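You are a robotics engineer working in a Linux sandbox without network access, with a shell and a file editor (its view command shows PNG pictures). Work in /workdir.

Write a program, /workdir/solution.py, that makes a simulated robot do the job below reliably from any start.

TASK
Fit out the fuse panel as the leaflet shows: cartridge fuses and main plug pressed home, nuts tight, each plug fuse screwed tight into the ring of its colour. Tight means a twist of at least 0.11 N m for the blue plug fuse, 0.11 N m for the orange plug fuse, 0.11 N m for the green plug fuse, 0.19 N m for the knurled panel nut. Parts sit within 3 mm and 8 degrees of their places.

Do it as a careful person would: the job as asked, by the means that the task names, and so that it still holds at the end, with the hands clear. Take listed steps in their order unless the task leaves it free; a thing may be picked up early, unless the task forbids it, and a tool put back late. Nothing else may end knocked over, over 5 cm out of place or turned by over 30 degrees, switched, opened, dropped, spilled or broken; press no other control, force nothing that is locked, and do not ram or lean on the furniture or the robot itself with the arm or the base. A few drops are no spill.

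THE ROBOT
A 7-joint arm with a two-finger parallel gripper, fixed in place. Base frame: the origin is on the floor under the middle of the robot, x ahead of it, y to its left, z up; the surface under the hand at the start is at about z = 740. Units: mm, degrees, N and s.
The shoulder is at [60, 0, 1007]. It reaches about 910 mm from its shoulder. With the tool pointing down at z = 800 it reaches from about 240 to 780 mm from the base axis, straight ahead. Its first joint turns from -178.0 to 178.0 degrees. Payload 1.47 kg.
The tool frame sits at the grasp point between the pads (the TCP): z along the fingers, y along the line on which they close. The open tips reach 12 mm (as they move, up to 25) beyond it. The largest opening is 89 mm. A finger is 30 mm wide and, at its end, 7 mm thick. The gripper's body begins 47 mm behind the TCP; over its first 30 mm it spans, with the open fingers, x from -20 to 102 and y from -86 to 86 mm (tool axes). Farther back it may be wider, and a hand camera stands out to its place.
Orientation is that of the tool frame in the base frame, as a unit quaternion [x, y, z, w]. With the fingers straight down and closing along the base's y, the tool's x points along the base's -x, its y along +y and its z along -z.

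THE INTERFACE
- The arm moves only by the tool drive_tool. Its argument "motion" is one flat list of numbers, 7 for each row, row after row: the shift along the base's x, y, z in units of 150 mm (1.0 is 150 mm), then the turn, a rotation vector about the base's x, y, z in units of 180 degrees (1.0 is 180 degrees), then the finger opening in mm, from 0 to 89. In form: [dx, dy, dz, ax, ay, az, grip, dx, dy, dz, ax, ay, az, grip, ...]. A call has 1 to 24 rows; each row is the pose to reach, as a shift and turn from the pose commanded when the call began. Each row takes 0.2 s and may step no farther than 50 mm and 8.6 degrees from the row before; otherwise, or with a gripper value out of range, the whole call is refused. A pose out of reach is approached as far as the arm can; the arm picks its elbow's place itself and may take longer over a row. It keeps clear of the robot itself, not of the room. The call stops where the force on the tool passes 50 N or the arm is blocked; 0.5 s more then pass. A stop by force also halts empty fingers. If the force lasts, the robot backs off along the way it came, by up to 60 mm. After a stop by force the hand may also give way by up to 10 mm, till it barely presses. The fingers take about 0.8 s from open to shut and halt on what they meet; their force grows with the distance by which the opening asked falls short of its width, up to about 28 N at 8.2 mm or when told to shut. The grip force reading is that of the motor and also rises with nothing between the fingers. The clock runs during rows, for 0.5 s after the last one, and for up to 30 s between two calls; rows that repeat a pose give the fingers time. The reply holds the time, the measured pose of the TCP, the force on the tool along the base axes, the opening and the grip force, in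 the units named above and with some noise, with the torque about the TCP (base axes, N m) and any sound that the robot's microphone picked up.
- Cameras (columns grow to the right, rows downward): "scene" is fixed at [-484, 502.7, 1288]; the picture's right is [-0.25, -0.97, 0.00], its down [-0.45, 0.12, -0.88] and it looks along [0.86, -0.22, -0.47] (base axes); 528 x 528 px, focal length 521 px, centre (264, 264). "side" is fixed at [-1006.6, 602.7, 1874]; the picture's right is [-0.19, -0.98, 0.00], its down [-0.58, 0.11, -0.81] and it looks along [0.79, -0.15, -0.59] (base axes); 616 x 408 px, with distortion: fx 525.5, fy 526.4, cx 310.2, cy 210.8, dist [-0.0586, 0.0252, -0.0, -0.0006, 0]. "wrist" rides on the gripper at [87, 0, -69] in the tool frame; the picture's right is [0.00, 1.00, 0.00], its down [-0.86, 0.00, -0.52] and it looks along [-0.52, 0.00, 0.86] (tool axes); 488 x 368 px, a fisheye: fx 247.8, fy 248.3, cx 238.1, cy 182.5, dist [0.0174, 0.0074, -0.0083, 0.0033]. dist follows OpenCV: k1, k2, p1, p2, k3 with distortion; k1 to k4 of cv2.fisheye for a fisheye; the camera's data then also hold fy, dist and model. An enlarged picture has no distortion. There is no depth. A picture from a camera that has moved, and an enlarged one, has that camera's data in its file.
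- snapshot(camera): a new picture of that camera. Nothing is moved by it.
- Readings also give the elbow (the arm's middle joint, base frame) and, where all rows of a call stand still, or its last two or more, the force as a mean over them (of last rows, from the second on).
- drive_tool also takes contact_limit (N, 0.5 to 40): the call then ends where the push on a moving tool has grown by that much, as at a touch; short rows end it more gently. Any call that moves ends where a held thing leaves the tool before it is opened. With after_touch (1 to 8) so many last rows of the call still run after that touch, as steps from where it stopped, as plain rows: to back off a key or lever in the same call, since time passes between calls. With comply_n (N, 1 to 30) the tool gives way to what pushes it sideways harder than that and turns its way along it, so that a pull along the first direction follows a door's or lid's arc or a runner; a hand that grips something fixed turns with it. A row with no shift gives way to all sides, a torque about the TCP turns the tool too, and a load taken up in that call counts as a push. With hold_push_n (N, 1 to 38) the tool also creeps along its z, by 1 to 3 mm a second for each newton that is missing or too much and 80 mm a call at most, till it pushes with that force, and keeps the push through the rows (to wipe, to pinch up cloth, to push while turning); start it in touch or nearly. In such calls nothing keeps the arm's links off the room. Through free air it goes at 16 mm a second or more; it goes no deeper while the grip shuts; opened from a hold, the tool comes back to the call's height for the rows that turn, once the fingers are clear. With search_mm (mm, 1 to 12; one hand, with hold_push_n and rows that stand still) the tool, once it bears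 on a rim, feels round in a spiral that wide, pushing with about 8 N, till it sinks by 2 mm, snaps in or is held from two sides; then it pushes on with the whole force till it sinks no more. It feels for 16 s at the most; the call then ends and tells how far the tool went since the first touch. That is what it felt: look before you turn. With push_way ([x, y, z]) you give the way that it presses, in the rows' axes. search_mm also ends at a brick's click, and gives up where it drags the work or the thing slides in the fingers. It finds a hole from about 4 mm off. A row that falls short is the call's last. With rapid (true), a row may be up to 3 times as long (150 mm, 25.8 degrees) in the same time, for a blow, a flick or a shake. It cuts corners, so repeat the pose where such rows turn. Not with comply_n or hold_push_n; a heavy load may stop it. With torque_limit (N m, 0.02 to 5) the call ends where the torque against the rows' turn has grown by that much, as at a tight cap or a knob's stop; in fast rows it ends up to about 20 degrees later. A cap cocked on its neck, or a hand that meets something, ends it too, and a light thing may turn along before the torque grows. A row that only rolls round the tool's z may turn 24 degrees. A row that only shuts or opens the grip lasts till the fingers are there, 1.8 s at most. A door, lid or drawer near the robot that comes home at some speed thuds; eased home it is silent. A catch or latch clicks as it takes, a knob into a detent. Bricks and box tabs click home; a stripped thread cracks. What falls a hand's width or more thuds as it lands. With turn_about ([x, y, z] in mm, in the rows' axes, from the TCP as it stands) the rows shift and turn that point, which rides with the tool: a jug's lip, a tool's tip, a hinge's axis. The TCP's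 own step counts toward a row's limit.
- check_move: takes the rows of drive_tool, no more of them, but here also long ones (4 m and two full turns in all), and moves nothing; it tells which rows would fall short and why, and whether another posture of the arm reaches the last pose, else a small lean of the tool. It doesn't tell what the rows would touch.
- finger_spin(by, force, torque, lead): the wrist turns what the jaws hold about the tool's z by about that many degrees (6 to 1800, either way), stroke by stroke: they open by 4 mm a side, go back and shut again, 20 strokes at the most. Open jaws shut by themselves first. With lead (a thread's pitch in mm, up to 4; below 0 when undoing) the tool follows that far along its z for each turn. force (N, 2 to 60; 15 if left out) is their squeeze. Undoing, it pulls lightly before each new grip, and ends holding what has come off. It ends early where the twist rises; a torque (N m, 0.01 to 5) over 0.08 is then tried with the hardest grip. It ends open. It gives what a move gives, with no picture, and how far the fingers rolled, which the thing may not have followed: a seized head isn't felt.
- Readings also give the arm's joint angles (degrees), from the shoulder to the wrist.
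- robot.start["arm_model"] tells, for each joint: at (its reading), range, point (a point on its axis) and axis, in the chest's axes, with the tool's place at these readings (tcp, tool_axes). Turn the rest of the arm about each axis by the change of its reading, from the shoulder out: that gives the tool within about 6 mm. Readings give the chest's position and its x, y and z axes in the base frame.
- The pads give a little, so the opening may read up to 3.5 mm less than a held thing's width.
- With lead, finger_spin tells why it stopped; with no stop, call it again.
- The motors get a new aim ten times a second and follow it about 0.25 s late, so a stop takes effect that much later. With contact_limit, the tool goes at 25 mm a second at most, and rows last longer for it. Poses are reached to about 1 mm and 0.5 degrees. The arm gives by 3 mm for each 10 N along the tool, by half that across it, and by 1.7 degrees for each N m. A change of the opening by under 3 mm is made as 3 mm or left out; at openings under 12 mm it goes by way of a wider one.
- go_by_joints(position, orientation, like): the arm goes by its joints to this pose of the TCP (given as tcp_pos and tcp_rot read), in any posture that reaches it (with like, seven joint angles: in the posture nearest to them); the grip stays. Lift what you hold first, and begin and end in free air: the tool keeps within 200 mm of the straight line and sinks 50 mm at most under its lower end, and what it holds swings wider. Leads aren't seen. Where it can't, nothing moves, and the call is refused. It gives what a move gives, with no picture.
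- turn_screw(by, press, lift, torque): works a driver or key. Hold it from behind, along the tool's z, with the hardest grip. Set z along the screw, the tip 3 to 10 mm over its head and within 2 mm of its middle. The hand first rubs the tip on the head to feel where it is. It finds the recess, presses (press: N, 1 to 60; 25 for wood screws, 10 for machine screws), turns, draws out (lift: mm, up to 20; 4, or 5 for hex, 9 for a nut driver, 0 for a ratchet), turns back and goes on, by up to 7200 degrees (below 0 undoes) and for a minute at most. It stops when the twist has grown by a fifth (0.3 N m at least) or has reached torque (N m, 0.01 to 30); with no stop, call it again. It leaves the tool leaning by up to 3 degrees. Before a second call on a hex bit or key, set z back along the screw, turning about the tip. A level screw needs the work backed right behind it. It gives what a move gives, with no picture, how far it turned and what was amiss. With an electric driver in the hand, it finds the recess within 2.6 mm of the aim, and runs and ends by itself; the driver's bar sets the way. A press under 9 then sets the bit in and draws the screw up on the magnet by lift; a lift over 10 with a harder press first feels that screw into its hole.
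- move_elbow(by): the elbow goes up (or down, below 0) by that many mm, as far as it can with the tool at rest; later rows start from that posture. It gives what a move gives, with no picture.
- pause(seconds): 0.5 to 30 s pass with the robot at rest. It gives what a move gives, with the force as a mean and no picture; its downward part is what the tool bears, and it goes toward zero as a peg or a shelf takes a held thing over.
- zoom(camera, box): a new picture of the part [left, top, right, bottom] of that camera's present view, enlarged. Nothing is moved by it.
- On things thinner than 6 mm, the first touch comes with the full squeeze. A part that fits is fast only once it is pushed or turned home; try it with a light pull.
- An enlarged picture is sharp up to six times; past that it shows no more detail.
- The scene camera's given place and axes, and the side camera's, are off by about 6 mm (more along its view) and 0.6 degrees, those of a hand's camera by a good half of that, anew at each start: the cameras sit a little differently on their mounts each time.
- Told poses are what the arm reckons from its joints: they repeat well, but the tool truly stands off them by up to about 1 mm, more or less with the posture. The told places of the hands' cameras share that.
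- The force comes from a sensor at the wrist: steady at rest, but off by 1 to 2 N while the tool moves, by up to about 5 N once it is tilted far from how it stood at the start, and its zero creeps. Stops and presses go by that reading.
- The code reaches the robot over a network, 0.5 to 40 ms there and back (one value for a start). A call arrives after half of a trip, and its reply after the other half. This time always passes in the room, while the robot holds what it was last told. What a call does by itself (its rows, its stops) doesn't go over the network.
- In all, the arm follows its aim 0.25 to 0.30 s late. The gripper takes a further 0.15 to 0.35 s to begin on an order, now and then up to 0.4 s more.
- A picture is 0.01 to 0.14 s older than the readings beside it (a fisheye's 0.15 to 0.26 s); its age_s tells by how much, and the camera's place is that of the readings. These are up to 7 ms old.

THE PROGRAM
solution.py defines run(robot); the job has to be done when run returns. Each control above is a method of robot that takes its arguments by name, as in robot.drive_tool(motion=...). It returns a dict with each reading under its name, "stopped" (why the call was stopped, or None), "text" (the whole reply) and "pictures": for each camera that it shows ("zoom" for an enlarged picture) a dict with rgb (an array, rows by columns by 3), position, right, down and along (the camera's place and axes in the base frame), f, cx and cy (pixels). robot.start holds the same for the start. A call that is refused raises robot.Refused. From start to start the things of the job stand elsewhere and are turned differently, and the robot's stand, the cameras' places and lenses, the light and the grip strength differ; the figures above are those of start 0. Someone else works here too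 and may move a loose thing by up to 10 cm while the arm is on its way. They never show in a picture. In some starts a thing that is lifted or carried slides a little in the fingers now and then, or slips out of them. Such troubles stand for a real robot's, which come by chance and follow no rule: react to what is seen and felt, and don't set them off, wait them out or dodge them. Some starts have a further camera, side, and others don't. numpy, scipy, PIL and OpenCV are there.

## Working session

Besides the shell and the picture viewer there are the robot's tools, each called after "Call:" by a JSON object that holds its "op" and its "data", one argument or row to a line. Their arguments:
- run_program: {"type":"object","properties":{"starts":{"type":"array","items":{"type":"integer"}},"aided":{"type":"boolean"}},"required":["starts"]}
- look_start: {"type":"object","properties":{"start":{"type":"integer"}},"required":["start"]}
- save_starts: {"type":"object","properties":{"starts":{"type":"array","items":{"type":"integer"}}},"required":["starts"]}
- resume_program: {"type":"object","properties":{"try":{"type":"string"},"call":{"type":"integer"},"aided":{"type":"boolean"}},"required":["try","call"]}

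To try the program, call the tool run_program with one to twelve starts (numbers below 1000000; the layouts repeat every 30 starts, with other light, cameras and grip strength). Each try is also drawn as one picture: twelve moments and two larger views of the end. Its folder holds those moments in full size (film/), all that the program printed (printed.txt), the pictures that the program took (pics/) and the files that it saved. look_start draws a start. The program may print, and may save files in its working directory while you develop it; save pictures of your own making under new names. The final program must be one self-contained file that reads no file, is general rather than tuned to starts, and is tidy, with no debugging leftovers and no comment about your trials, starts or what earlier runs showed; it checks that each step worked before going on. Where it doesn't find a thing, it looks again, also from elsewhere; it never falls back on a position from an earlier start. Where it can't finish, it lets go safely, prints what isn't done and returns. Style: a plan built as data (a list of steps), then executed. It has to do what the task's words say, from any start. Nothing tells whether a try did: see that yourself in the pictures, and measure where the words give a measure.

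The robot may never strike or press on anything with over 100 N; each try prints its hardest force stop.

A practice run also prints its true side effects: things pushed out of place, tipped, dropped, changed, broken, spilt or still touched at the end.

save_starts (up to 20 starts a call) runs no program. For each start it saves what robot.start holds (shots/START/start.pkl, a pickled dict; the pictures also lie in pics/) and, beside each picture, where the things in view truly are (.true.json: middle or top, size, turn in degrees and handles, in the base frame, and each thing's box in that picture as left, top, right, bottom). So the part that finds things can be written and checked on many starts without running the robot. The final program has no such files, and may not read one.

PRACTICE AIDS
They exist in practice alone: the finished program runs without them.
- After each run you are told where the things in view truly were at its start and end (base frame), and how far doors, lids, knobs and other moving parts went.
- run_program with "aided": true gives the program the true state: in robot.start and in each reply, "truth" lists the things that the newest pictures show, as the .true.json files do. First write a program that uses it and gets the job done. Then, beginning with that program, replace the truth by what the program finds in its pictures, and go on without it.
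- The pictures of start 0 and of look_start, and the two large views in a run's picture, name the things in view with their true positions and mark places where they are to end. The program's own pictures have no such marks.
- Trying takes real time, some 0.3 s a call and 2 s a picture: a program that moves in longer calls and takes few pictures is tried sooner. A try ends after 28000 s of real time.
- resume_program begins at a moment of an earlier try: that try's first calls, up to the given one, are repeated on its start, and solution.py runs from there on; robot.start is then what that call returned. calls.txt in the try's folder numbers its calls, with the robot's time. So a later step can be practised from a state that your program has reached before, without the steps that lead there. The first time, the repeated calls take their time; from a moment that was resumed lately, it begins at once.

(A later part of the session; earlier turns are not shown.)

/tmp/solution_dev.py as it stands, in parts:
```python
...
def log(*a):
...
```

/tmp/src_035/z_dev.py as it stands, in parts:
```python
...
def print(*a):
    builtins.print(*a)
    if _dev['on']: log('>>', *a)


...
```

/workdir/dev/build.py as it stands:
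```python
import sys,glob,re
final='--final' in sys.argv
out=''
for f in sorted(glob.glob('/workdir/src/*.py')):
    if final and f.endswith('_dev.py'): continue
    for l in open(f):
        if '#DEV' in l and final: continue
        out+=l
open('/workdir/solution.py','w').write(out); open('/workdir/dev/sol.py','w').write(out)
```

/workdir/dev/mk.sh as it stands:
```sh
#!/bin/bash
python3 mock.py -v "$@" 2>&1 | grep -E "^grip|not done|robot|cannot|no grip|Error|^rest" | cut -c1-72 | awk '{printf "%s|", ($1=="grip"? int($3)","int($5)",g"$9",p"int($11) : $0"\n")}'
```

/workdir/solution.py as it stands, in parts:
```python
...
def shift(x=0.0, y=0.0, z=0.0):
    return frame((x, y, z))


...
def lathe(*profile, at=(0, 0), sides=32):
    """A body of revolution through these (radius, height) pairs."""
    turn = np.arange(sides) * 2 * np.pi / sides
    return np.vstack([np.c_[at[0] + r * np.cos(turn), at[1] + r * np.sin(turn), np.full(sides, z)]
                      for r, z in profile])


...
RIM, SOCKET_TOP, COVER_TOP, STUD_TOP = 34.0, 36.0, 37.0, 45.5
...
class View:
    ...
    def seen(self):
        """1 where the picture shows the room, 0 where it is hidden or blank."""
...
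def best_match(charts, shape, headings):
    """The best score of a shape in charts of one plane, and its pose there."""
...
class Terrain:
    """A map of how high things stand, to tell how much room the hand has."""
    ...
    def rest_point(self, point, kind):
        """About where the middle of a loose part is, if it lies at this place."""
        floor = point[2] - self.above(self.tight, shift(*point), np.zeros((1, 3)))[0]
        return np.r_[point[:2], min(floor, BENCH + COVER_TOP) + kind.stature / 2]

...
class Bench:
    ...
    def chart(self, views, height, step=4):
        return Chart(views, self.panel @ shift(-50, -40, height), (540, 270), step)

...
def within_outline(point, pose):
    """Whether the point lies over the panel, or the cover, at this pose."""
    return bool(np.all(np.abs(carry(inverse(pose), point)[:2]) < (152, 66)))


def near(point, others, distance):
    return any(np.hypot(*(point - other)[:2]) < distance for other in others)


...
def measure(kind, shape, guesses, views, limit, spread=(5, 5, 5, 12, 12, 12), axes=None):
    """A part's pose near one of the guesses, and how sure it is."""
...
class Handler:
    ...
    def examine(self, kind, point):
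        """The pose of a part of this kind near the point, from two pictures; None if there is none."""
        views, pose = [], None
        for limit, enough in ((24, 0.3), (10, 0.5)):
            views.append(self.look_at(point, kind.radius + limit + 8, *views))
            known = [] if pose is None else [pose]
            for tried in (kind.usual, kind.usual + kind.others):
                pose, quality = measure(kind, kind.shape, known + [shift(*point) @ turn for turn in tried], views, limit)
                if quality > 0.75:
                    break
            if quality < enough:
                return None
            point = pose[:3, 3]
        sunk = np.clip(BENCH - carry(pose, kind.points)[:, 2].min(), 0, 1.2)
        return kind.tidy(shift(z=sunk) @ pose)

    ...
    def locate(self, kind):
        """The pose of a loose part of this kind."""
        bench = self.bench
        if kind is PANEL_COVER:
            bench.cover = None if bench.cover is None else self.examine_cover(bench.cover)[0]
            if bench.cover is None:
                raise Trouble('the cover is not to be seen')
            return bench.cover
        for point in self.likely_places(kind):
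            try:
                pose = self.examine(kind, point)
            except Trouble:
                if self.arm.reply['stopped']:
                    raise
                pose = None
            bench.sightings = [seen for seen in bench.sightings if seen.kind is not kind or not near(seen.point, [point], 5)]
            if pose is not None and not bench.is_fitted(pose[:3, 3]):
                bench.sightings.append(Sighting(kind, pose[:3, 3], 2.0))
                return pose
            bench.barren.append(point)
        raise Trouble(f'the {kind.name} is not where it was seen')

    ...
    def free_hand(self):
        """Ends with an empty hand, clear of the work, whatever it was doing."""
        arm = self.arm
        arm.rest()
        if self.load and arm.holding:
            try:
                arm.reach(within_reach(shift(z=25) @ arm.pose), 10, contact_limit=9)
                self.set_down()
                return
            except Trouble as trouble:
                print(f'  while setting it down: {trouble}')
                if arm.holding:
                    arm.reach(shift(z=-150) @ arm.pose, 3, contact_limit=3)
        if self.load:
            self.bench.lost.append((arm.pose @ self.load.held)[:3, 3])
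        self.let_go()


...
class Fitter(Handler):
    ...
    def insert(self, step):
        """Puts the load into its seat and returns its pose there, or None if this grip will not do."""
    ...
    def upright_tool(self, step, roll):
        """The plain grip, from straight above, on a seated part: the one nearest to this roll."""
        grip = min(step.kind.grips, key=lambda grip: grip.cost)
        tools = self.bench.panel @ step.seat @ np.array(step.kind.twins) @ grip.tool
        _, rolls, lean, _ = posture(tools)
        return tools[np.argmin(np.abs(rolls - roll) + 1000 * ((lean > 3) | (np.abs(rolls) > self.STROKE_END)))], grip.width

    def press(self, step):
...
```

```bash
cd /workdir; cat src/a_geometry.py src/b_shapes.py
```

```text
"""Fit out the fuse panel: cartridge fuses, cover, nuts, plug fuses, main plug.

Lengths are in mm and angles in degrees. A pose is a 4 x 4 matrix in the base frame.
"""
import itertools
from contextlib import suppress
from dataclasses import dataclass, replace
from functools import cache, cached_property
from typing import Optional, Union

import cv2
import numpy as np
from scipy.ndimage import map_coordinates
from scipy.spatial.transform import Rotation
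from scipy.stats import siegelslopes

BENCH = 740.0
UP = np.array([0.0, 0.0, 1.0])


class Trouble(Exception):
    """An attempt did not work out."""


# ---------------------------------------------------------------- geometry

def frame(at=(0, 0, 0), axes=None):
    pose = np.eye(4)
    pose[:3, 3] = at
    if axes is not None:
        pose[:3, :3] = axes
    return pose


def shift(x=0.0, y=0.0, z=0.0):
    return frame((x, y, z))


def spin(x=0.0, y=0.0, z=0.0):
    """The turn by this rotation vector."""
    return frame(axes=cv2.Rodrigues(np.radians([x, y, z]))[0])


def nudge(six):
    return shift(*six[:3]) @ spin(*six[3:])


def inverse(pose):
    return np.linalg.inv(pose)


def carry(pose, points):
    return np.asarray(points, float) @ pose[:3, :3].T + pose[:3, 3]


def turned(pose, turn):
    """The pose after a turn, given in base axes, about its own origin."""
    return frame(pose[:3, 3], turn[:3, :3] @ pose[:3, :3])


def turn_between(old, new):
    return Rotation.from_matrix(new[:3, :3] @ old[:3, :3].T).as_rotvec(degrees=True)


def unit(vector):
    return vector / np.maximum(np.linalg.norm(vector, axis=-1, keepdims=True), 1e-9)


def angle(a, b):
    return np.degrees(np.arccos(np.clip(np.sum(unit(a) * unit(b), axis=-1), -1, 1)))


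def swing(a, b):
    """The shortest turn that takes direction a to direction b."""
    return spin(*unit(np.cross(a, b)) * angle(a, b))


def bearing(vector):
    return np.degrees(np.arctan2(vector[1], vector[0]))


def wrap(degrees):
    return (degrees + 180) % 360 - 180


def apart(a, b):
    return np.linalg.norm(a[:3, 3] - b[:3, 3])


def ramp(value, low, high):
    return np.clip((value - low) / (high - low), 0, 1)


DOWN = spin(x=180)


# ---------------------------------------------------------------- shapes
# A shape is a list of convex pieces (look, corner points), painted in this order.

def lathe(*profile, at=(0, 0), sides=32):
    """A body of revolution through these (radius, height) pairs."""
    turn = np.arange(sides) * 2 * np.pi / sides
    return np.vstack([np.c_[at[0] + r * np.cos(turn), at[1] + r * np.sin(turn), np.full(sides, z)]
                      for r, z in profile])


def slab(xs, ys, zs, corner=0.0):
    """A box between these bounds, its upright edges rounded by `corner`."""
    if not corner:
        return np.array(list(itertools.product(xs, ys, zs)), float)
    centres = itertools.product((xs[0] + corner, xs[1] - corner), (ys[0] + corner, ys[1] - corner))
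    return np.vstack([lathe(*[(corner, z) for z in zs], at=c, sides=12) for c in centres])


def scatter(solid, spacing):
    """Points all over a convex solid, about this far apart."""
    corners = solid[np.unique(np.round(solid / spacing * 1.5), axis=0, return_index=True)[1]]
    shares = np.linspace(0, 1, int(np.ptp(solid, axis=0).max() / spacing * 1.5) + 2)[:, None, None, None]
    points = np.vstack([corners, (corners + shares * (corners[:, None] - corners)).reshape(-1, 3)])
    kept = np.unique(np.round(points / spacing), axis=0, return_index=True)[1]
    return np.vstack([corners, points[kept[kept >= len(corners)]]])


def moved(shape, pose, plain=False):
    return [(None if plain else look, carry(pose, points)) for look, points in shape]


def standing_on(look, shape, margin):
    """The shape with a rim of its surroundings."""
    points = np.vstack([points for _, points in shape])
    low, high = points.min(0) - margin, points.max(0) + margin
    return [(look, slab((low[0], high[0]), (low[1], high[1]), (0,)))] + shape


SOCKETS = [(35, 32), (90, 32), (35, -32), (90, -32)]
STUDS = [(-137, 0), (137, 0)]
CLIPS = [(-96.6, 26.1), (-96.6, -26.1)]
MAIN_SOCKET = (-45, 0)
CLEARING = -62  # where a cartridge that lies along a side wall has room for a finger at either end
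RIM, SOCKET_TOP, COVER_TOP, STUD_TOP = 34.0, 36.0, 37.0, 45.5

CLIP_BLOCKS = [[carry(shift(x, y) @ spin(z=turn), slab((inner, 29), (-10.1, 10.1), heights))
                for inner, heights in ((14, (10, 15)), (17, (25.5,)))] for x, y in CLIPS for turn in (0, 180)]
PANEL_CASE = [
    ('grey', slab((-151.7, 151.7), (-65.8, 65.8), (0, RIM), 6)),
    ('dark', slab((-149.5, 149.5), (-63.2, 63.2), (RIM - 0.3,), 3)),
    ('light', slab((11, 114.2), (-57.9, 57.9), (4, 15))),
    *[('copper', np.vstack(blocks)) for blocks in CLIP_BLOCKS],
    *[(None, lathe((18.7, 15), (18.7, SOCKET_TOP), at=at)) for at in SOCKETS],
    (None, lathe((22, 10), (22, SOCKET_TOP), at=MAIN_SOCKET)),
]
PANEL_TOPS = [
    *[piece for at in SOCKETS for piece in (('light', lathe((18.9, SOCKET_TOP), at=at)),
                                            ('dark', lathe((13.4, SOCKET_TOP - 1), at=at)))],
    (None, lathe((22, SOCKET_TOP), at=MAIN_SOCKET)),
    *[('dark', lathe((3.1, SOCKET_TOP + 0.6), at=(MAIN_SOCKET[0], y))) for y in (-11, 11)],
    *[(None, lathe((radius, RIM - 1), (radius, top), at=at))
      for at in STUDS for radius, top in ((6, RIM), (3.2, STUD_TOP))],
]
PANEL = PANEL_CASE + PANEL_TOPS
PANEL_SOLIDS = [
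    slab((-152, 152), (-66, 66), (0, 7)),
    slab((-130, -63), (-41, 41), (0, 10)),
    *[slab((-152, 152), (63 * side, 71 * side), (0, RIM)) for side in (-1, 1)],
    *[slab((149 * side, 157 * side), (-66, 66), (0, RIM)) for side in (-1, 1)],
    *[block for blocks in CLIP_BLOCKS for block in blocks],
    *[points for look, points in PANEL[2:] if look != 'copper'],
]

COVER_PLATE = [
    ('grey', slab((-152.1, 152.1), (-66.1, 66.1), (0, 3), 6)),
    ('light', slab((-130.3, -73.3), (20, 56.2), (3,))),
    *[piece for at in SOCKETS for piece in (('ring', lathe((25.9, 3), at=at)), (None, lathe((21.5, 3), at=at)))],
    (None, lathe((23.5, 3), at=MAIN_SOCKET)),
]
HANDLE_X = -3.5
COVER_HANDLE = [('black', slab((HANDLE_X - 4.8, HANDLE_X + 4.8), (-21.5, 21.5), (3, 22.5)))]
COVER = COVER_PLATE + COVER_HANDLE

CARTRIDGE = [
    ('brass', lathe((6.6, -25.3), (7, -24.7), (7, -13.3))),
    ('red', lathe((6.6, -13.3), (6.6, 13.3))),
    ('brass', lathe((7, 13.3), (7, 24.7), (6.6, 25.3))),
]
NUT = [
    ('dark', lathe((3.3, -7.3))),
    ('steel', lathe((7.5, -7.3), (7.5, -2.3))),
    ('steel', lathe((12.2, -2.3), (12.2, 6), (11.9, 7.3))),
    ('polish', lathe((12.05, 6.5))),
    ('dark', lathe((3.35, 6.4))),
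]
MAIN_PLUG = [
    *[('copper', lathe((2, -22), (3, -21), (3, -7), at=(x, 0), sides=12)) for x in (-11, 11)],
    ('black', lathe((21.25, -7), (21.25, 0.8), (19.75, 2.3))),
    ('ruddy', np.vstack([slab((-18.8, 18.8), (-5.9, 5.9), (3.3, 20.5), 2),
                         slab((-17.3, 17.3), (-4.4, 4.4), (22.2,), 1)])),
]


def plug_fuse(colour):
    return [('brass', lathe((4.5, -18), (9.8, -15), (12.9, -12), (12.9, 3.8))),
            (colour, lathe((16.3, 3.8), (16.3, 16.5), (15.1, 18))),
            ('label', lathe((9.6, 18.3)))]


BOARD = [
    ('pine', slab((-58, 58), (-125, 125), (0, 8))),
    (None, slab((-31, 31), (61, 121), (0, 24))),
    *[('dark', lathe((3.5, 24), at=(0, y))) for y in (80, 102)],
    *[(None, slab(xs, (y - 10, y + 10), (0, 14))) for y in (18.5, -29) for xs in ((-24, -15), (15, 24))],
]
BOARD_SIGN = [(None, slab((-50, 50), (-70, 60), (0,))),
              *[piece for y in (18.5, -29) for piece in moved(CARTRIDGE, shift(0, y, 21) @ spin(y=90))]]
BLOCK = [
    ('pine', slab((-58, 58), (-62, 62), (0, 22))),
    *[('dark', lathe((13.5, 22), at=at)) for at in itertools.product((-30, 30), (-32, 32))],
]
CARTON = [('navy', slab((-42.5, 42.5), (-20, 20), (0, 19))), ('light', slab((-37, 37), (-14, 14), (19,)))]
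LEAFLET = [('label', np.vstack([slab((-210, 210), (0,), (0,)), slab((-210, 210), (134,), (265,))]))]
LEAFLET_FOOT = [('grey', slab((-207, 207), (0, 16), (0,))), ('wood', slab((-230, 230), (-18, -2), (0,)))]
LEAFLET_BODY = np.vstack([LEAFLET[0][1], slab((-210, 210), (193,), (0,))])
LEAFLET_SOLIDS = [slab((-212, 212), (y - 2, 195), (2 * y + 10,)) for y in range(0, 135, 5)]


def tip_reach(opening):
    """How far the fingertips stand beyond the TCP."""
    return np.sqrt(55 ** 2 - (opening / 2 - 9.03) ** 2) - 30.04


def finger_solids(opening):
    inner, tip = opening / 2, tip_reach(opening)
    knee_y, knee_z = 55 + 0.35 * opening, -45 - 0.28 * opening
    end = slab((-15, 15), (inner, inner + 7), (tip, tip - 8))
    blade = slab((-15, 15), (inner, inner + 13.5), (tip - 8, tip - 38))
    link = np.vstack([slab((-13, 13), (inner + 2, inner + 18), (tip - 40,)),
                      slab((-13, 13), (knee_y,), (knee_z - 8, knee_z + 8)),
                      slab((-13, 13), (15,), (-70,))])
    return [solid * (1, side, 1) for solid in (end, blade, link) for side in (-1, 1)]


PALM = np.vstack([slab((-23, 23), (-51, 51), (-47,)), slab((-27, 27), (-51, 51), (-75,))])
HAND_SOLIDS = [
    np.vstack([slab((-23, 23), (-51, 51), (-47,)), slab((-37, 37), (-51, 51), (-152,))]),
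    slab((-57, -34), (-18, 18), (-122, -83)),
    slab((30, 110), (-14, 14), (-102, -64)),
    slab((-50, 50), (-52, 52), (-300, -170)),
]


@cache
def hand_cloud(opening):
    """Points on the two pads, and on the rest of the hand."""
    fingers = finger_solids(opening)
    return (np.vstack([scatter(solid, 6) for solid in fingers[:4]]),
            np.vstack([scatter(solid, 22) for solid in fingers[4:] + HAND_SOLIDS]))


@cache
def pad_track(opening):
    """Dense points all over what the pads sweep as they come in along the fingers."""
    across, tip = np.linspace(-15, 15, 21), tip_reach(opening)
    track = np.vstack([slab(across, opening / 2 + np.linspace(0, thickness, 5), tip - np.arange(start, end, 2))
                       for thickness, start, end in ((7, 0, 8), (13.5, 8, 60))])
    return np.vstack([track, track * (1, -1, 1)])
```

```bash
cd /workdir; cat src/d_parts.py src/f_bench.py
```

```text
# ---------------------------------------------------------------- parts

@dataclass(frozen=True, eq=False)
class Grip:
    """A way to hold a part: the tool's pose in the part's frame."""
    tool: np.ndarray
    width: float
    cost: float


def grips(anchor, width, pitches, depths, slides=(0, -7, 7), natural=0, cost=0.0):
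    """Grips that close along the y of an anchor in the part, pitched about that line."""
    made = []
    for pitch, depth, slide in itertools.product(pitches, depths, slides):
        tool = anchor @ spin(y=pitch) @ DOWN @ shift(slide, 0, depth - tip_reach(width))
        lean = abs(pitch - natural)
        oddness = 8 * (lean > 5) + 0.3 * lean + 2 * abs(depth - depths[0]) + 1.5 * abs(slide)
        made.append(Grip(tool, width, cost + oddness))
    return made


def end_grips(length):
    """Grips along a part's axis, for when it lies with its side against something."""
    return [grip for tilt in (90, -90) for grip in grips(spin(x=tilt), length, [0], (5, 3), range(-12, 13, 6), cost=60)]


def attitudes(tilts, spins=(0,)):
    """Ways to lie on the bench: each tilt toward all sides, with these turns about the own axis."""
    return [spin(z=heading) @ spin(x=tilt) @ spin(z=own) for tilt in tilts for own in spins
            for heading in range(0, 360, 360 if tilt in (0, 180) else 24)]


@dataclass(frozen=True, eq=False)
class Kind:
    name: str
    shape: list
    marks: list  # sets of (look, radius) by which it shows from afar
    usual: list  # attitudes to try first
    others: list
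    twins: list  # turns that leave it as it was
    grips: list
    stature: float  # how high it stands on the bench
    lean: float  # how far the tool may lean as it puts the part in
    rests: list  # tilts at which it stays put when set down, the best first
    entry: float  # how far above its seat it first meets the panel
    inside: float  # how far above its seat it is sure to have found its way in
    push: float = 0.0  # the force that it takes to get there
    round: bool = True

    @cached_property
    def points(self):
        return np.vstack([points for _, points in self.shape])

    @cached_property
    def radius(self):
        return np.linalg.norm(self.points, axis=1).max()

    @cached_property
    def holds(self):
        return np.array([grip.tool for grip in self.grips])

    @cached_property
    def widths(self):
        return np.array([grip.width for grip in self.grips])

    @cached_property
    def cloud(self):
        return np.vstack([scatter(points, 6 if self.radius < 50 else 12) for _, points in self.shape])

    def resting(self, tilt):
        """The poses in which it lies at this tilt on a floor through the origin."""
        lift = -carry(spin(x=tilt), self.points)[:, 2].min()
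        return shift(z=lift) @ spin(x=tilt) @ np.array(self.twins)

    def tidy(self, pose):
        """The same pose; a round part is spun so that its x axis is level."""
        if not self.round or abs(pose[2, 2]) > 0.9999:
            return pose
        level = unit(np.cross(UP, pose[:3, 2]))
        return frame(pose[:3, 3], np.c_[level, np.cross(pose[:3, 2], level), pose[:3, 2]])

    def nearest(self, pose, seat):
        """The pose on the seat that takes the least turning from this one."""
        twins = [seat @ twin for twin in self.twins]
        goal = max(twins, key=lambda twin: np.sum(twin[:3, :3] * pose[:3, :3]))
        if self.round:
            return frame(seat[:3, 3], (swing(pose[:3, 2], goal[:3, 2]) @ pose)[:3, :3])
        return goal

    def miss(self, pose, seat):
        """How far the part is off its seat: sideways, upward, and in degrees."""
        goal = self.nearest(pose, seat)
        off = pose[:3, 3] - goal[:3, 3]
        return np.hypot(*off[:2]), off[2], np.linalg.norm(turn_between(goal, pose))


ALL_ROUND = [spin(z=turn) for turn in range(0, 360, 15)]
ANY_PITCH = range(-170, 181, 10)
PAD_CORNERS = (-11.5, 11.5)
CARTRIDGE_CORE = lathe(*[(5, along) for along in np.linspace(-23.5, 23.5, 13)], sides=8)
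STRADDLE = 36  # an opening with which one finger is inside the case and the other outside

CARTRIDGE_FUSE = Kind(
    'cartridge fuse', CARTRIDGE, marks=[[('red', 10), ('brass', 24)]],
    usual=attitudes([90])[:8], others=attitudes([0, 35, 65]),
    twins=[flip @ twin for flip in (np.eye(4), DOWN) for twin in ALL_ROUND],
    grips=(grips(shift(), 13.7, range(10, 171, 10), (2.5, 4), natural=90)
           + grips(spin(x=90), 50.6, [0], (2, -2), range(-15, 16, 5), cost=30)
           + [grip for skew in (-12, -6, 6, 12) for grip in
              grips(spin(x=90) @ spin(z=skew), 52, [0], (2,), range(-9, 10, 3), cost=60)]
           + [grip for along in range(-20, 21, 5) for grip in
              grips(shift(z=along), 13.7, range(30, 91, 10), (3,), (0, 11), natural=90, cost=10 + abs(along) / 2)]
           + [grip for along in range(-21, 22, 3) for depth, cost in ((3, 30), (2, 110)) for grip in
              grips(shift(z=along), 13.7, range(30, 91, 10), (depth,), (15,), natural=90, cost=cost + abs(along) / 2)]),
    stature=20, lean=6, rests=[90], entry=9.5, inside=7.7)
PANEL_COVER = Kind(
    'cover', COVER, marks=[], usual=[], others=[], twins=[np.eye(4)],
    grips=[grip for turn, width, cost in ((90, 10, 0), (270, 10, 0), (0, 42.5, 60), (180, 42.5, 60))
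           for grip in grips(shift(HANDLE_X, 0, 13) @ spin(z=turn), width, [0], (8,), (0,), cost=cost)],
    stature=22, lean=9, rests=[0], entry=12, inside=4, round=False)
PANEL_NUT = Kind(
    'nut', NUT, marks=[[('steel', 11), ('foreign', 12)], [('shine', 11)]],
    usual=attitudes([0]), others=attitudes([20, 45, 70, 90, 120, 150, 180]), twins=ALL_ROUND,
    grips=(grips(shift(z=2.5), 23.7, ANY_PITCH, (5.5, 3.5, 1.5))
           + grips(shift(z=2.5), 23.7, (-140, -50, -40, 40, 50, 140), (1.5,), PAD_CORNERS, cost=10)
           + end_grips(14.6)),
    stature=15, lean=45, rests=[0, 90, 104], entry=8.8, inside=8)
PLUG_FUSES = {colour: Kind(
    f'{colour} plug fuse', plug_fuse(colour), marks=[[(colour, 16)]],
    usual=attitudes([0]), others=attitudes([25, 55, 80, 110, 145, 180]), twins=ALL_ROUND,
    grips=(grips(shift(z=11), 32.9, ANY_PITCH, (5, 3))
           + grips(shift(z=11), 32.9, (-140, 140), (3,), PAD_CORNERS, cost=10)
           + end_grips(36.3)),
    stature=36, lean=51, rests=[0, 80, 105], entry=19, inside=10) for colour in COLOURS}
PLUG = Kind(
    'main plug', MAIN_PLUG, marks=[[('ruddy', 21), ('black', 21)], [('black', 20)]],
    usual=attitudes([0], range(0, 180, 20)), others=attitudes([38, 125]) + attitudes([38, 75, 125, 180], (45, 90, 135)),
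    twins=[np.eye(4), spin(z=180)],
    grips=(grips(shift(z=13), 11.8, [0], (7,))
           + grips(shift(z=14), 11.8, [-20, -10, 10, 20], (3.5,), cost=4)
           + [grip for turn in range(0, 180, 15) for grip in
              grips(shift(z=-2) @ spin(z=turn), 42.6, ANY_PITCH, (4,), cost=25)]),
    stature=44, lean=35, rests=[38, 125], entry=13.5, inside=9.5, push=9, round=False)
KINDS = [CARTRIDGE_FUSE, PLUG, *PLUG_FUSES.values(), PANEL_NUT]


@cache
def pushes(sideways):
    """Ways to move a cartridge along x with a fingertip: the tool's poses, its openings and their costs.

    Lengthwise, the tip hooks over the rear end, the steeper and farther the surer, or at a pinch rubs on the top.
    Sideways, it lies flat on the middle and rolls the cartridge.
    """
    hooks = [(0, reach) for reach in ((10, 18, 25) if sideways else (-3, -15, -27))]
    hooks += [] if sideways else itertools.product((16, 25, 35, 45), (3, 5, 8, 12))
    made = []
    for (slope, reach), roll, yaw, side in itertools.product(hooks, (-10, 0, 10), (0, 180), (-1, 0, 1)):
        opening = STRADDLE * abs(side)
        touch = spin(x=roll) @ shift(z=7) @ spin(y=-slope) @ shift(15 - reach, side * (opening / 2 + 3.5))
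        cost = abs(roll) + (2000 / slope + 150 / reach if slope else 100.0 if sideways else 300.0)
        made.append((touch @ spin(z=yaw) @ DOWN @ shift(z=-tip_reach(opening)), opening, cost))
    return tuple(map(np.array, zip(*made)))


# ---------------------------------------------------------------- what is known of the bench

LEVEL = (4, 4, 0.01, 0.01, 0.01, 4)  # the spread of something that lies flat


@dataclass(eq=False)
class Sighting:
    kind: Kind
    point: np.ndarray
    contrast: float


def find_cover_roughly(views):
    """Where the cover lies, from pictures taken anywhere, and how sure that is."""
    charts = [Chart([view], shift(380, 150, BENCH + 3), (520, 650), 5) for view in views]
    return best_match(charts, standing_on('wood', COVER_PLATE, 18), range(0, 360, 7))


class Bench:
    """The panel, the things around it and where loose parts were seen."""

    def __init__(self, panel):
        self.panel = panel
        self.cover = None  # its pose, while it lies neither in the hand nor on its seat
        self.fitted = {}  # by step: (kind, pose in the panel's frame)
        self.things = {}  # by name: (shape, pose)
        self.tall, self.screens, self.sightings, self.barren = [], [], [], []
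        self.lost = []  # where a part has left the hand during the present step
        self.spots = []  # (pose, how much of the bench's own wood shows round it)

    def chart(self, views, height, step=4):
        return Chart(views, self.panel @ shift(-50, -40, height), (540, 270), step)

    def panel_shape(self):
        lids = [pose for kind, pose in self.fitted.values() if kind is PANEL_COVER]
        shape = PANEL
        if lids:
            shape = PANEL_CASE[:1] + moved(COVER_PLATE, lids[0]) + PANEL_TOPS + moved(COVER_HANDLE, lids[0], True)
        return shape + [piece for kind, pose in self.fitted.values()
                        if kind is not PANEL_COVER and (pose[2, 3] > RIM or not lids)
                        for piece in moved(kind.shape, pose, plain=True)]

    def search_panel(self, views, headings):
        shape = standing_on('wood', [piece for piece in self.panel_shape() if piece[0] != 'dark'], 18)
        score, pose = best_match([self.chart(views, 30)], shape, headings)
        log('search panel', score, pose[:3, 3])  #DEV
        if score < 0.2:
            raise Trouble('the panel is not to be seen')
        self.panel = pose @ shift(z=-30)

    def follow_panel(self, views, shape=None):
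        """The panel's pose as these views show it, or None. Keeps its place on the bench up to date."""
        shape = shape or self.panel_shape()
        pose, fit = refine(shape, self.panel, views, (3, 3, 1.5, 0.25, 0.25, 1),
                           (5, 3.5, 2, 1.2, 0.8, 0.6), axes=self.panel)
        log('follow panel', fit, six(inverse(self.panel) @ pose))  #DEV
        draw('panel', views, shape, pose)  #DEV
        if fit < 0.4:
            return None
        self.panel = shift(*pose[:2, 3], self.panel[2, 3]) @ spin(z=bearing(pose[:3, 0]))
        return pose

    def map_room(self, views):
        """Finds the wall and the leaflet, the two tall things near the work."""
        chart = Chart(views, self.panel @ shift(340, -50), (160, 180), 2)
        rise = cv2.Sobel(cv2.GaussianBlur(chart.look('pale'), (0, 0), 1.5), -1, 1, 0)
        rise *= cv2.erode(chart.seen, np.ones((9, 9)))
        foot = carry(inverse(self.panel), chart.points[np.arange(len(rise)), rise.argmax(axis=1)])
        slope, distance = siegelslopes(foot[:, 0], foot[:, 1])
        wall = self.panel @ shift(distance) @ spin(z=-np.degrees(np.arctan(slope)))
        _, leaflet = best_match([Chart(views, self.panel @ shift(0, 140), (400, 130), 3)],
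                                LEAFLET_FOOT, np.arange(-24, 25, 2))
        leaflet, _ = refine(LEAFLET, leaflet, views, (10, 10, 0.01, 0.01, 0.01, 2), (12, 8, 4, 2))
        unseen = carry(self.panel, slab((-900, 600), (250, 700), (300,)))
        self.tall = [unseen, carry(wall, slab((0, 400), (-700, 700), (900,))),
                     *[carry(leaflet, solid) for solid in LEAFLET_SOLIDS]]
        self.screens = [carry(leaflet, LEAFLET_BODY)]
        log('wall', distance, slope, 'leaflet', six(inverse(self.panel) @ leaflet))  #DEV

    def map_things(self, views):
        """Finds the low things that the hand has to keep clear of."""
        for name, shape, sign, height, headings in (
                ('board', BOARD, BOARD_SIGN, 21, range(-30, 31, 5)),
                ('block', BLOCK, standing_on(None, BLOCK, 15), 22, range(-42, 45, 7)),
                ('carton', CARTON, standing_on('wood', CARTON, 15), 19, range(-90, 90, 12))):
            score, pose = best_match([self.chart(views, height)], sign, headings)
            guesses = [pose @ shift(z=-height)] if score > 0.25 else []
            guesses += [self.things[name][1]] if name in self.things else []
            if guesses:
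                pose, fit = max((refine(shape, guess, views, LEVEL, (12, 8, 5, 3, 2)) for guess in guesses),
                                key=lambda entry: entry[1])
                if fit > 0.5 or name not in self.things:
                    self.things[name] = (shape, pose)
                log(name, score, fit, six(inverse(self.panel) @ pose))  #DEV

    def find_cover(self, views):
        """Finds the loose cover, on the bench, on the case or leaning against it."""
        sign = standing_on(None, COVER_PLATE, 18)
        score, pose = max((best_match([self.chart(views, height, 5)], sign, range(0, 360, 8))
                           for height in (3, 22, COVER_TOP + 8)), key=lambda entry: entry[0])
        pose, fit = max((refine(COVER, pose @ spin(x=tilt) @ shift(z=-3), views, (8, 8, 20, 6, 6, 5),
                                (12, 9, 6, 4, 2, 1.5)) for tilt in (0, -20, 20)), key=lambda entry: entry[1])
        self.cover = pose if fit > 0.4 else None
        log('cover', score, fit, six(inverse(self.panel) @ pose))  #DEV

    def spot_parts(self, views):
        """Lists the places that look like loose parts. What a surer kind explains counts for less."""
        taken = [(kind, (self.panel @ pose)[:3, 3]) for kind, pose in self.fitted.values()]
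        self.sightings = []
        for kind in KINDS:
            chart = self.chart(views, 0.7 * kind.stature + 5, 2.5)
            others = [sighting.point for sighting in self.sightings if sighting.contrast > 0.2]
            for rank, marks in enumerate(kind.marks):
                for contrast, point in sorted(chart.blobs(marks), key=lambda blob: -blob[0])[:6]:
                    known = [at for other, at in taken if other is kind or at[2] > BENCH + COVER_TOP]
                    known += [sighting.point for sighting in self.sightings if sighting.kind is kind]
                    if not near(point, known, 24) and carry(inverse(self.panel), point)[0] > -540:
                        doubt = (rank + within_outline(point, self.panel) + near(point, others, 24)
                                 + 2 * near(point, self.barren, 15))
                        self.sightings.append(Sighting(kind, point, contrast * 0.3 ** doubt))
        log('sightings', [(s.kind.name[:5], round(float(s.contrast), 2), *carry(inverse(self.panel), s.point)[:2].round().astype(int).tolist()) for s in self.sightings if s.contrast > .12])  #DEV

    def map_spots(self, views):
        """Lists the places where a part might be set down."""
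        chart = self.chart(views, 0)
        wood = chart.mean('wood', np.ones((17, 17)))
        x, y, _ = np.moveaxis(carry(inverse(self.panel), chart.points[::5, ::5]), 2, 0)
        chosen = (x > -410) & (x < 340) & (y > -180) & (y < 95)
        self.spots = [(self.panel @ shift(*at), share)
                      for *at, share in zip(x[chosen], y[chosen], wood[::5, ::5][chosen])]

    def is_fitted(self, point):
        return any(np.linalg.norm(carry(self.panel, pose[:3, 3]) - point) < 12 for _, pose in self.fitted.values())

    def forget(self, point):
        self.sightings = [sighting for sighting in self.sightings if not near(sighting.point, [point], 28)]

    def terrain(self, but=None):
        """The map of everything on the bench but the loose part at that place."""
        solids = self.tall + [carry(self.panel, solid) for solid in PANEL_SOLIDS]
        solids += [carry(pose, points) for shape, pose in self.things.values() for _, points in shape]
        placed = [(kind, self.panel @ pose) for kind, pose in self.fitted.values()]
        if self.cover is not None and (but is None or not near(but, [self.cover[:3, 3]], 20)):
            placed.append((PANEL_COVER, self.cover))
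        solids += [carry(pose, points) for kind, pose in placed for _, points in kind.shape]
        floor = Terrain(self.panel, solids)
        loose = [lathe((seen.kind.marks[0][0][1] + 5, floor.rest_point(seen.point, seen.kind)[2] + seen.kind.stature / 2),
                       at=seen.point[:2], sides=12) for seen in self.sightings
                 if seen.contrast > 0.12 and not within_outline(seen.point, self.panel)
                 and (but is None or not near(but, [seen.point], 28))]
        return Terrain(self.panel, solids, loose)


def within_outline(point, pose):
    """Whether the point lies over the panel, or the cover, at this pose."""
    return bool(np.all(np.abs(carry(inverse(pose), point)[:2]) < (152, 66)))


def near(point, others, distance):
    return any(np.hypot(*(point - other)[:2]) < distance for other in others)
```

```bash
cd /workdir; cat > /tmp/e.py <<'E'
import sys; sys.path.insert(0,'/workdir/dev'); from ed import sub
sub('f','''        score, pose = max((best_match([self.chart(views, height, 5)], sign, range(0, 360, 8))
                           for height in (3, 22, COVER_TOP + 8)), key=lambda entry: entry[0])
''','''        _, pose = max((best_match([self.chart(views, height, 5)], sign, range(0, 360, 8))
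                       for height in (3, 22, COVER_TOP + 8)), key=lambda entry: entry[0])
''',"log('cover', score, fit,","log('cover', fit,",
'''        loose = [lathe((seen.kind.marks[0][0][1] + 5, floor.rest_point(seen.point, seen.kind)[2] + seen.kind.stature / 2),
                       at=seen.point[:2], sides=12) for seen in self.sightings
                 if seen.contrast > 0.12 and not within_outline(seen.point, self.panel)
                 and (but is None or not near(but, [seen.point], 28))]
        return Terrain(self.panel, solids, loose)
''','''        loose = [seen.solid(floor) for seen in self.sightings
                 if seen.contrast > 0.12 and not within_outline(seen.point, self.panel)
                 and (but is None or not near(but, [seen.point], 28))]
        return Terrain(self.panel, solids, loose)
''','''    contrast: float

''','''    contrast: float

    def solid(self, floor):
        """About the room that the part takes up."""
        top = floor.rest_point(self.point, self.kind)[2] + self.kind.stature / 2
        return lathe((self.kind.marks[0][0][1] + 5, top), at=self.point[:2], sides=12)

''')
sub('g','''                pose, quality = measure(kind, kind.shape, known + [shift(*point) @ turn for turn in tried], views, limit)
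''','''                guesses = known + [shift(*point) @ turn for turn in tried]
                pose, quality = measure(kind, kind.shape, guesses, views, limit)
''','''            bench.sightings = [seen for seen in bench.sightings if seen.kind is not kind or not near(seen.point, [point], 5)]
''','''            bench.sightings = [seen for seen in bench.sightings
                               if seen.kind is not kind or not near(seen.point, [point], 5)]
''')
sub('h','''        return tools[np.argmin(np.abs(rolls - roll) + 1000 * ((lean > 3) | (np.abs(rolls) > self.STROKE_END)))], grip.width
''','''        unfit = (lean > 3) | (np.abs(rolls) > self.STROKE_END)
        return tools[np.argmin(np.abs(rolls - roll) + 1000 * unfit)], grip.width
''','''            except Trouble as trouble:
                print(f'{step.title}: {trouble}')''','''            except MISHAPS as mishap:
                print(f'{step.title}: {mishap}')''','''        except Trouble as trouble:
            print(f'while clearing the hand: {trouble}')''','''        except MISHAPS as mishap:
            print(f'while clearing the hand: {mishap}')''')
sub('a','''    """An attempt did not work out."""

''','''    """An attempt did not work out."""


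MISHAPS = (Trouble, ValueError, cv2.error)  # a picture that shows nothing of use can also upset the arithmetic

''')
E
python3 /tmp/e.py; python3 dev/build.py; cd dev; timeout 500 bash mk.sh 0 2>&1 | tail -15; cd ..; python3 dev/build.py --final; awk 'length>120{print FNR": "length}' solution.py; sed -n 15,32p solution.py; grep -n '#' solution.py | grep -v '# -----'
```

```text
19,-4,g16,p90|5,-4,g16,p90|1,0,g16,p0|-13,-13,g16,p0|-11,-13,g16,p0|16,-7,g16,p20|-1,-12,g16,p0|7,-7,g16,p10|-12,-12,g16,p0|1,0,g16,p0|start 0 robot 878 calls 459 pics 92 cpu 22
|from scipy.stats import siegelslopes

BENCH = 740.0
UP = np.array([0.0, 0.0, 1.0])


class Trouble(Exception):
    """An attempt did not work out."""


MISHAPS = (Trouble, ValueError, cv2.error)  # a picture that shows nothing of use can also upset the arithmetic


# ---------------------------------------------------------------- geometry

def frame(at=(0, 0, 0), axes=None):
    pose = np.eye(4)
    pose[:3, 3] = at
25:MISHAPS = (Trouble, ValueError, cv2.error)  # a picture that shows nothing of use can also upset the arithmetic
101:# A shape is a list of convex pieces (look, corner points), painted in this order.
142:CLEARING = -62  # where a cartridge that lies along a side wall has room for a finger at either end
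271:# A look rates each pixel from 0 to 1 by its log colour, taken relative to the bench's wood:
272:# u is red over green, v is blue over green, l is brightness.
653:        colours = np.mean(shares) + 1.5 * max(0, fit - 0.5)  # a good outline makes up for colours lost in glare
694:    marks: list  # sets of (look, radius) by which it shows from afar
695:    usual: list  # attitudes to try first
697:    twins: list  # turns that leave it as it was
699:    stature: float  # how high it stands on the bench
700:    lean: float  # how far the tool may lean as it puts the part in
701:    rests: list  # tilts at which it stays put when set down, the best first
702:    entry: float  # how far above its seat it first meets the panel
703:    inside: float  # how far above its seat it is sure to have found its way in
704:    push: float = 0.0  # the force that it takes to get there
758:STRADDLE = 36  # an opening with which one finger is inside the case and the other outside
826:GIVE = np.array([0.22, 0.22, 0.55])  # mm for each newton
1100:LEVEL = (4, 4, 0.01, 0.01, 0.01, 4)  # the spread of something that lies flat
1126:        self.cover = None  # its pose, while it lies neither in the hand nor on its seat
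1127:        self.fitted = {}  # by step: (kind, pose in the panel's frame)
1128:        self.things = {}  # by name: (shape, pose)
1130:        self.lost = []  # where a part has left the hand during the present step
1131:        self.spots = []  # (pose, how much of the bench's own wood shows round it)
1276:    end: np.ndarray  # where it should leave the cartridge
1304:    RELEASE = 7.0  # by how much the fingers open to let go
1306:    DROP = 6.0  # how high over the bench a part may be let go
1307:    POOR_GRIP = 560.0  # from this cost on, a cartridge had better be pushed to another place first
1315:    # ---- getting about
1371:    # ---- looking
1548:    # ---- taking hold
1642:        if quality < 0.45:  # some of it may be hidden from here; then the rest of its outline has to do
1694:        if not arm.spans(load.width):  # it has slid so far that the fingers are on a narrower piece of it
1712:    # ---- letting go
1803:    lift: float  # how far the open fingers must rise to swing clear of the part's neighbours
1809:    kind: Optional[Kind]  # None for the plug fuse of the ring's colour
1810:    seat: np.ndarray  # the part's final pose in the panel's frame
1818:    STROKE_END = 168.0  # the last joint's angle at the end of a stroke
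1819:    HOME = 2.5  # how far above its seat a fitted part may be measured
1886:            if (arm.force - unloaded)[2] < -4:  # it holds against the lift, so it has caught after all
1965:        # Where the pads slip over the corners of the head before that, the peaks tell.
```

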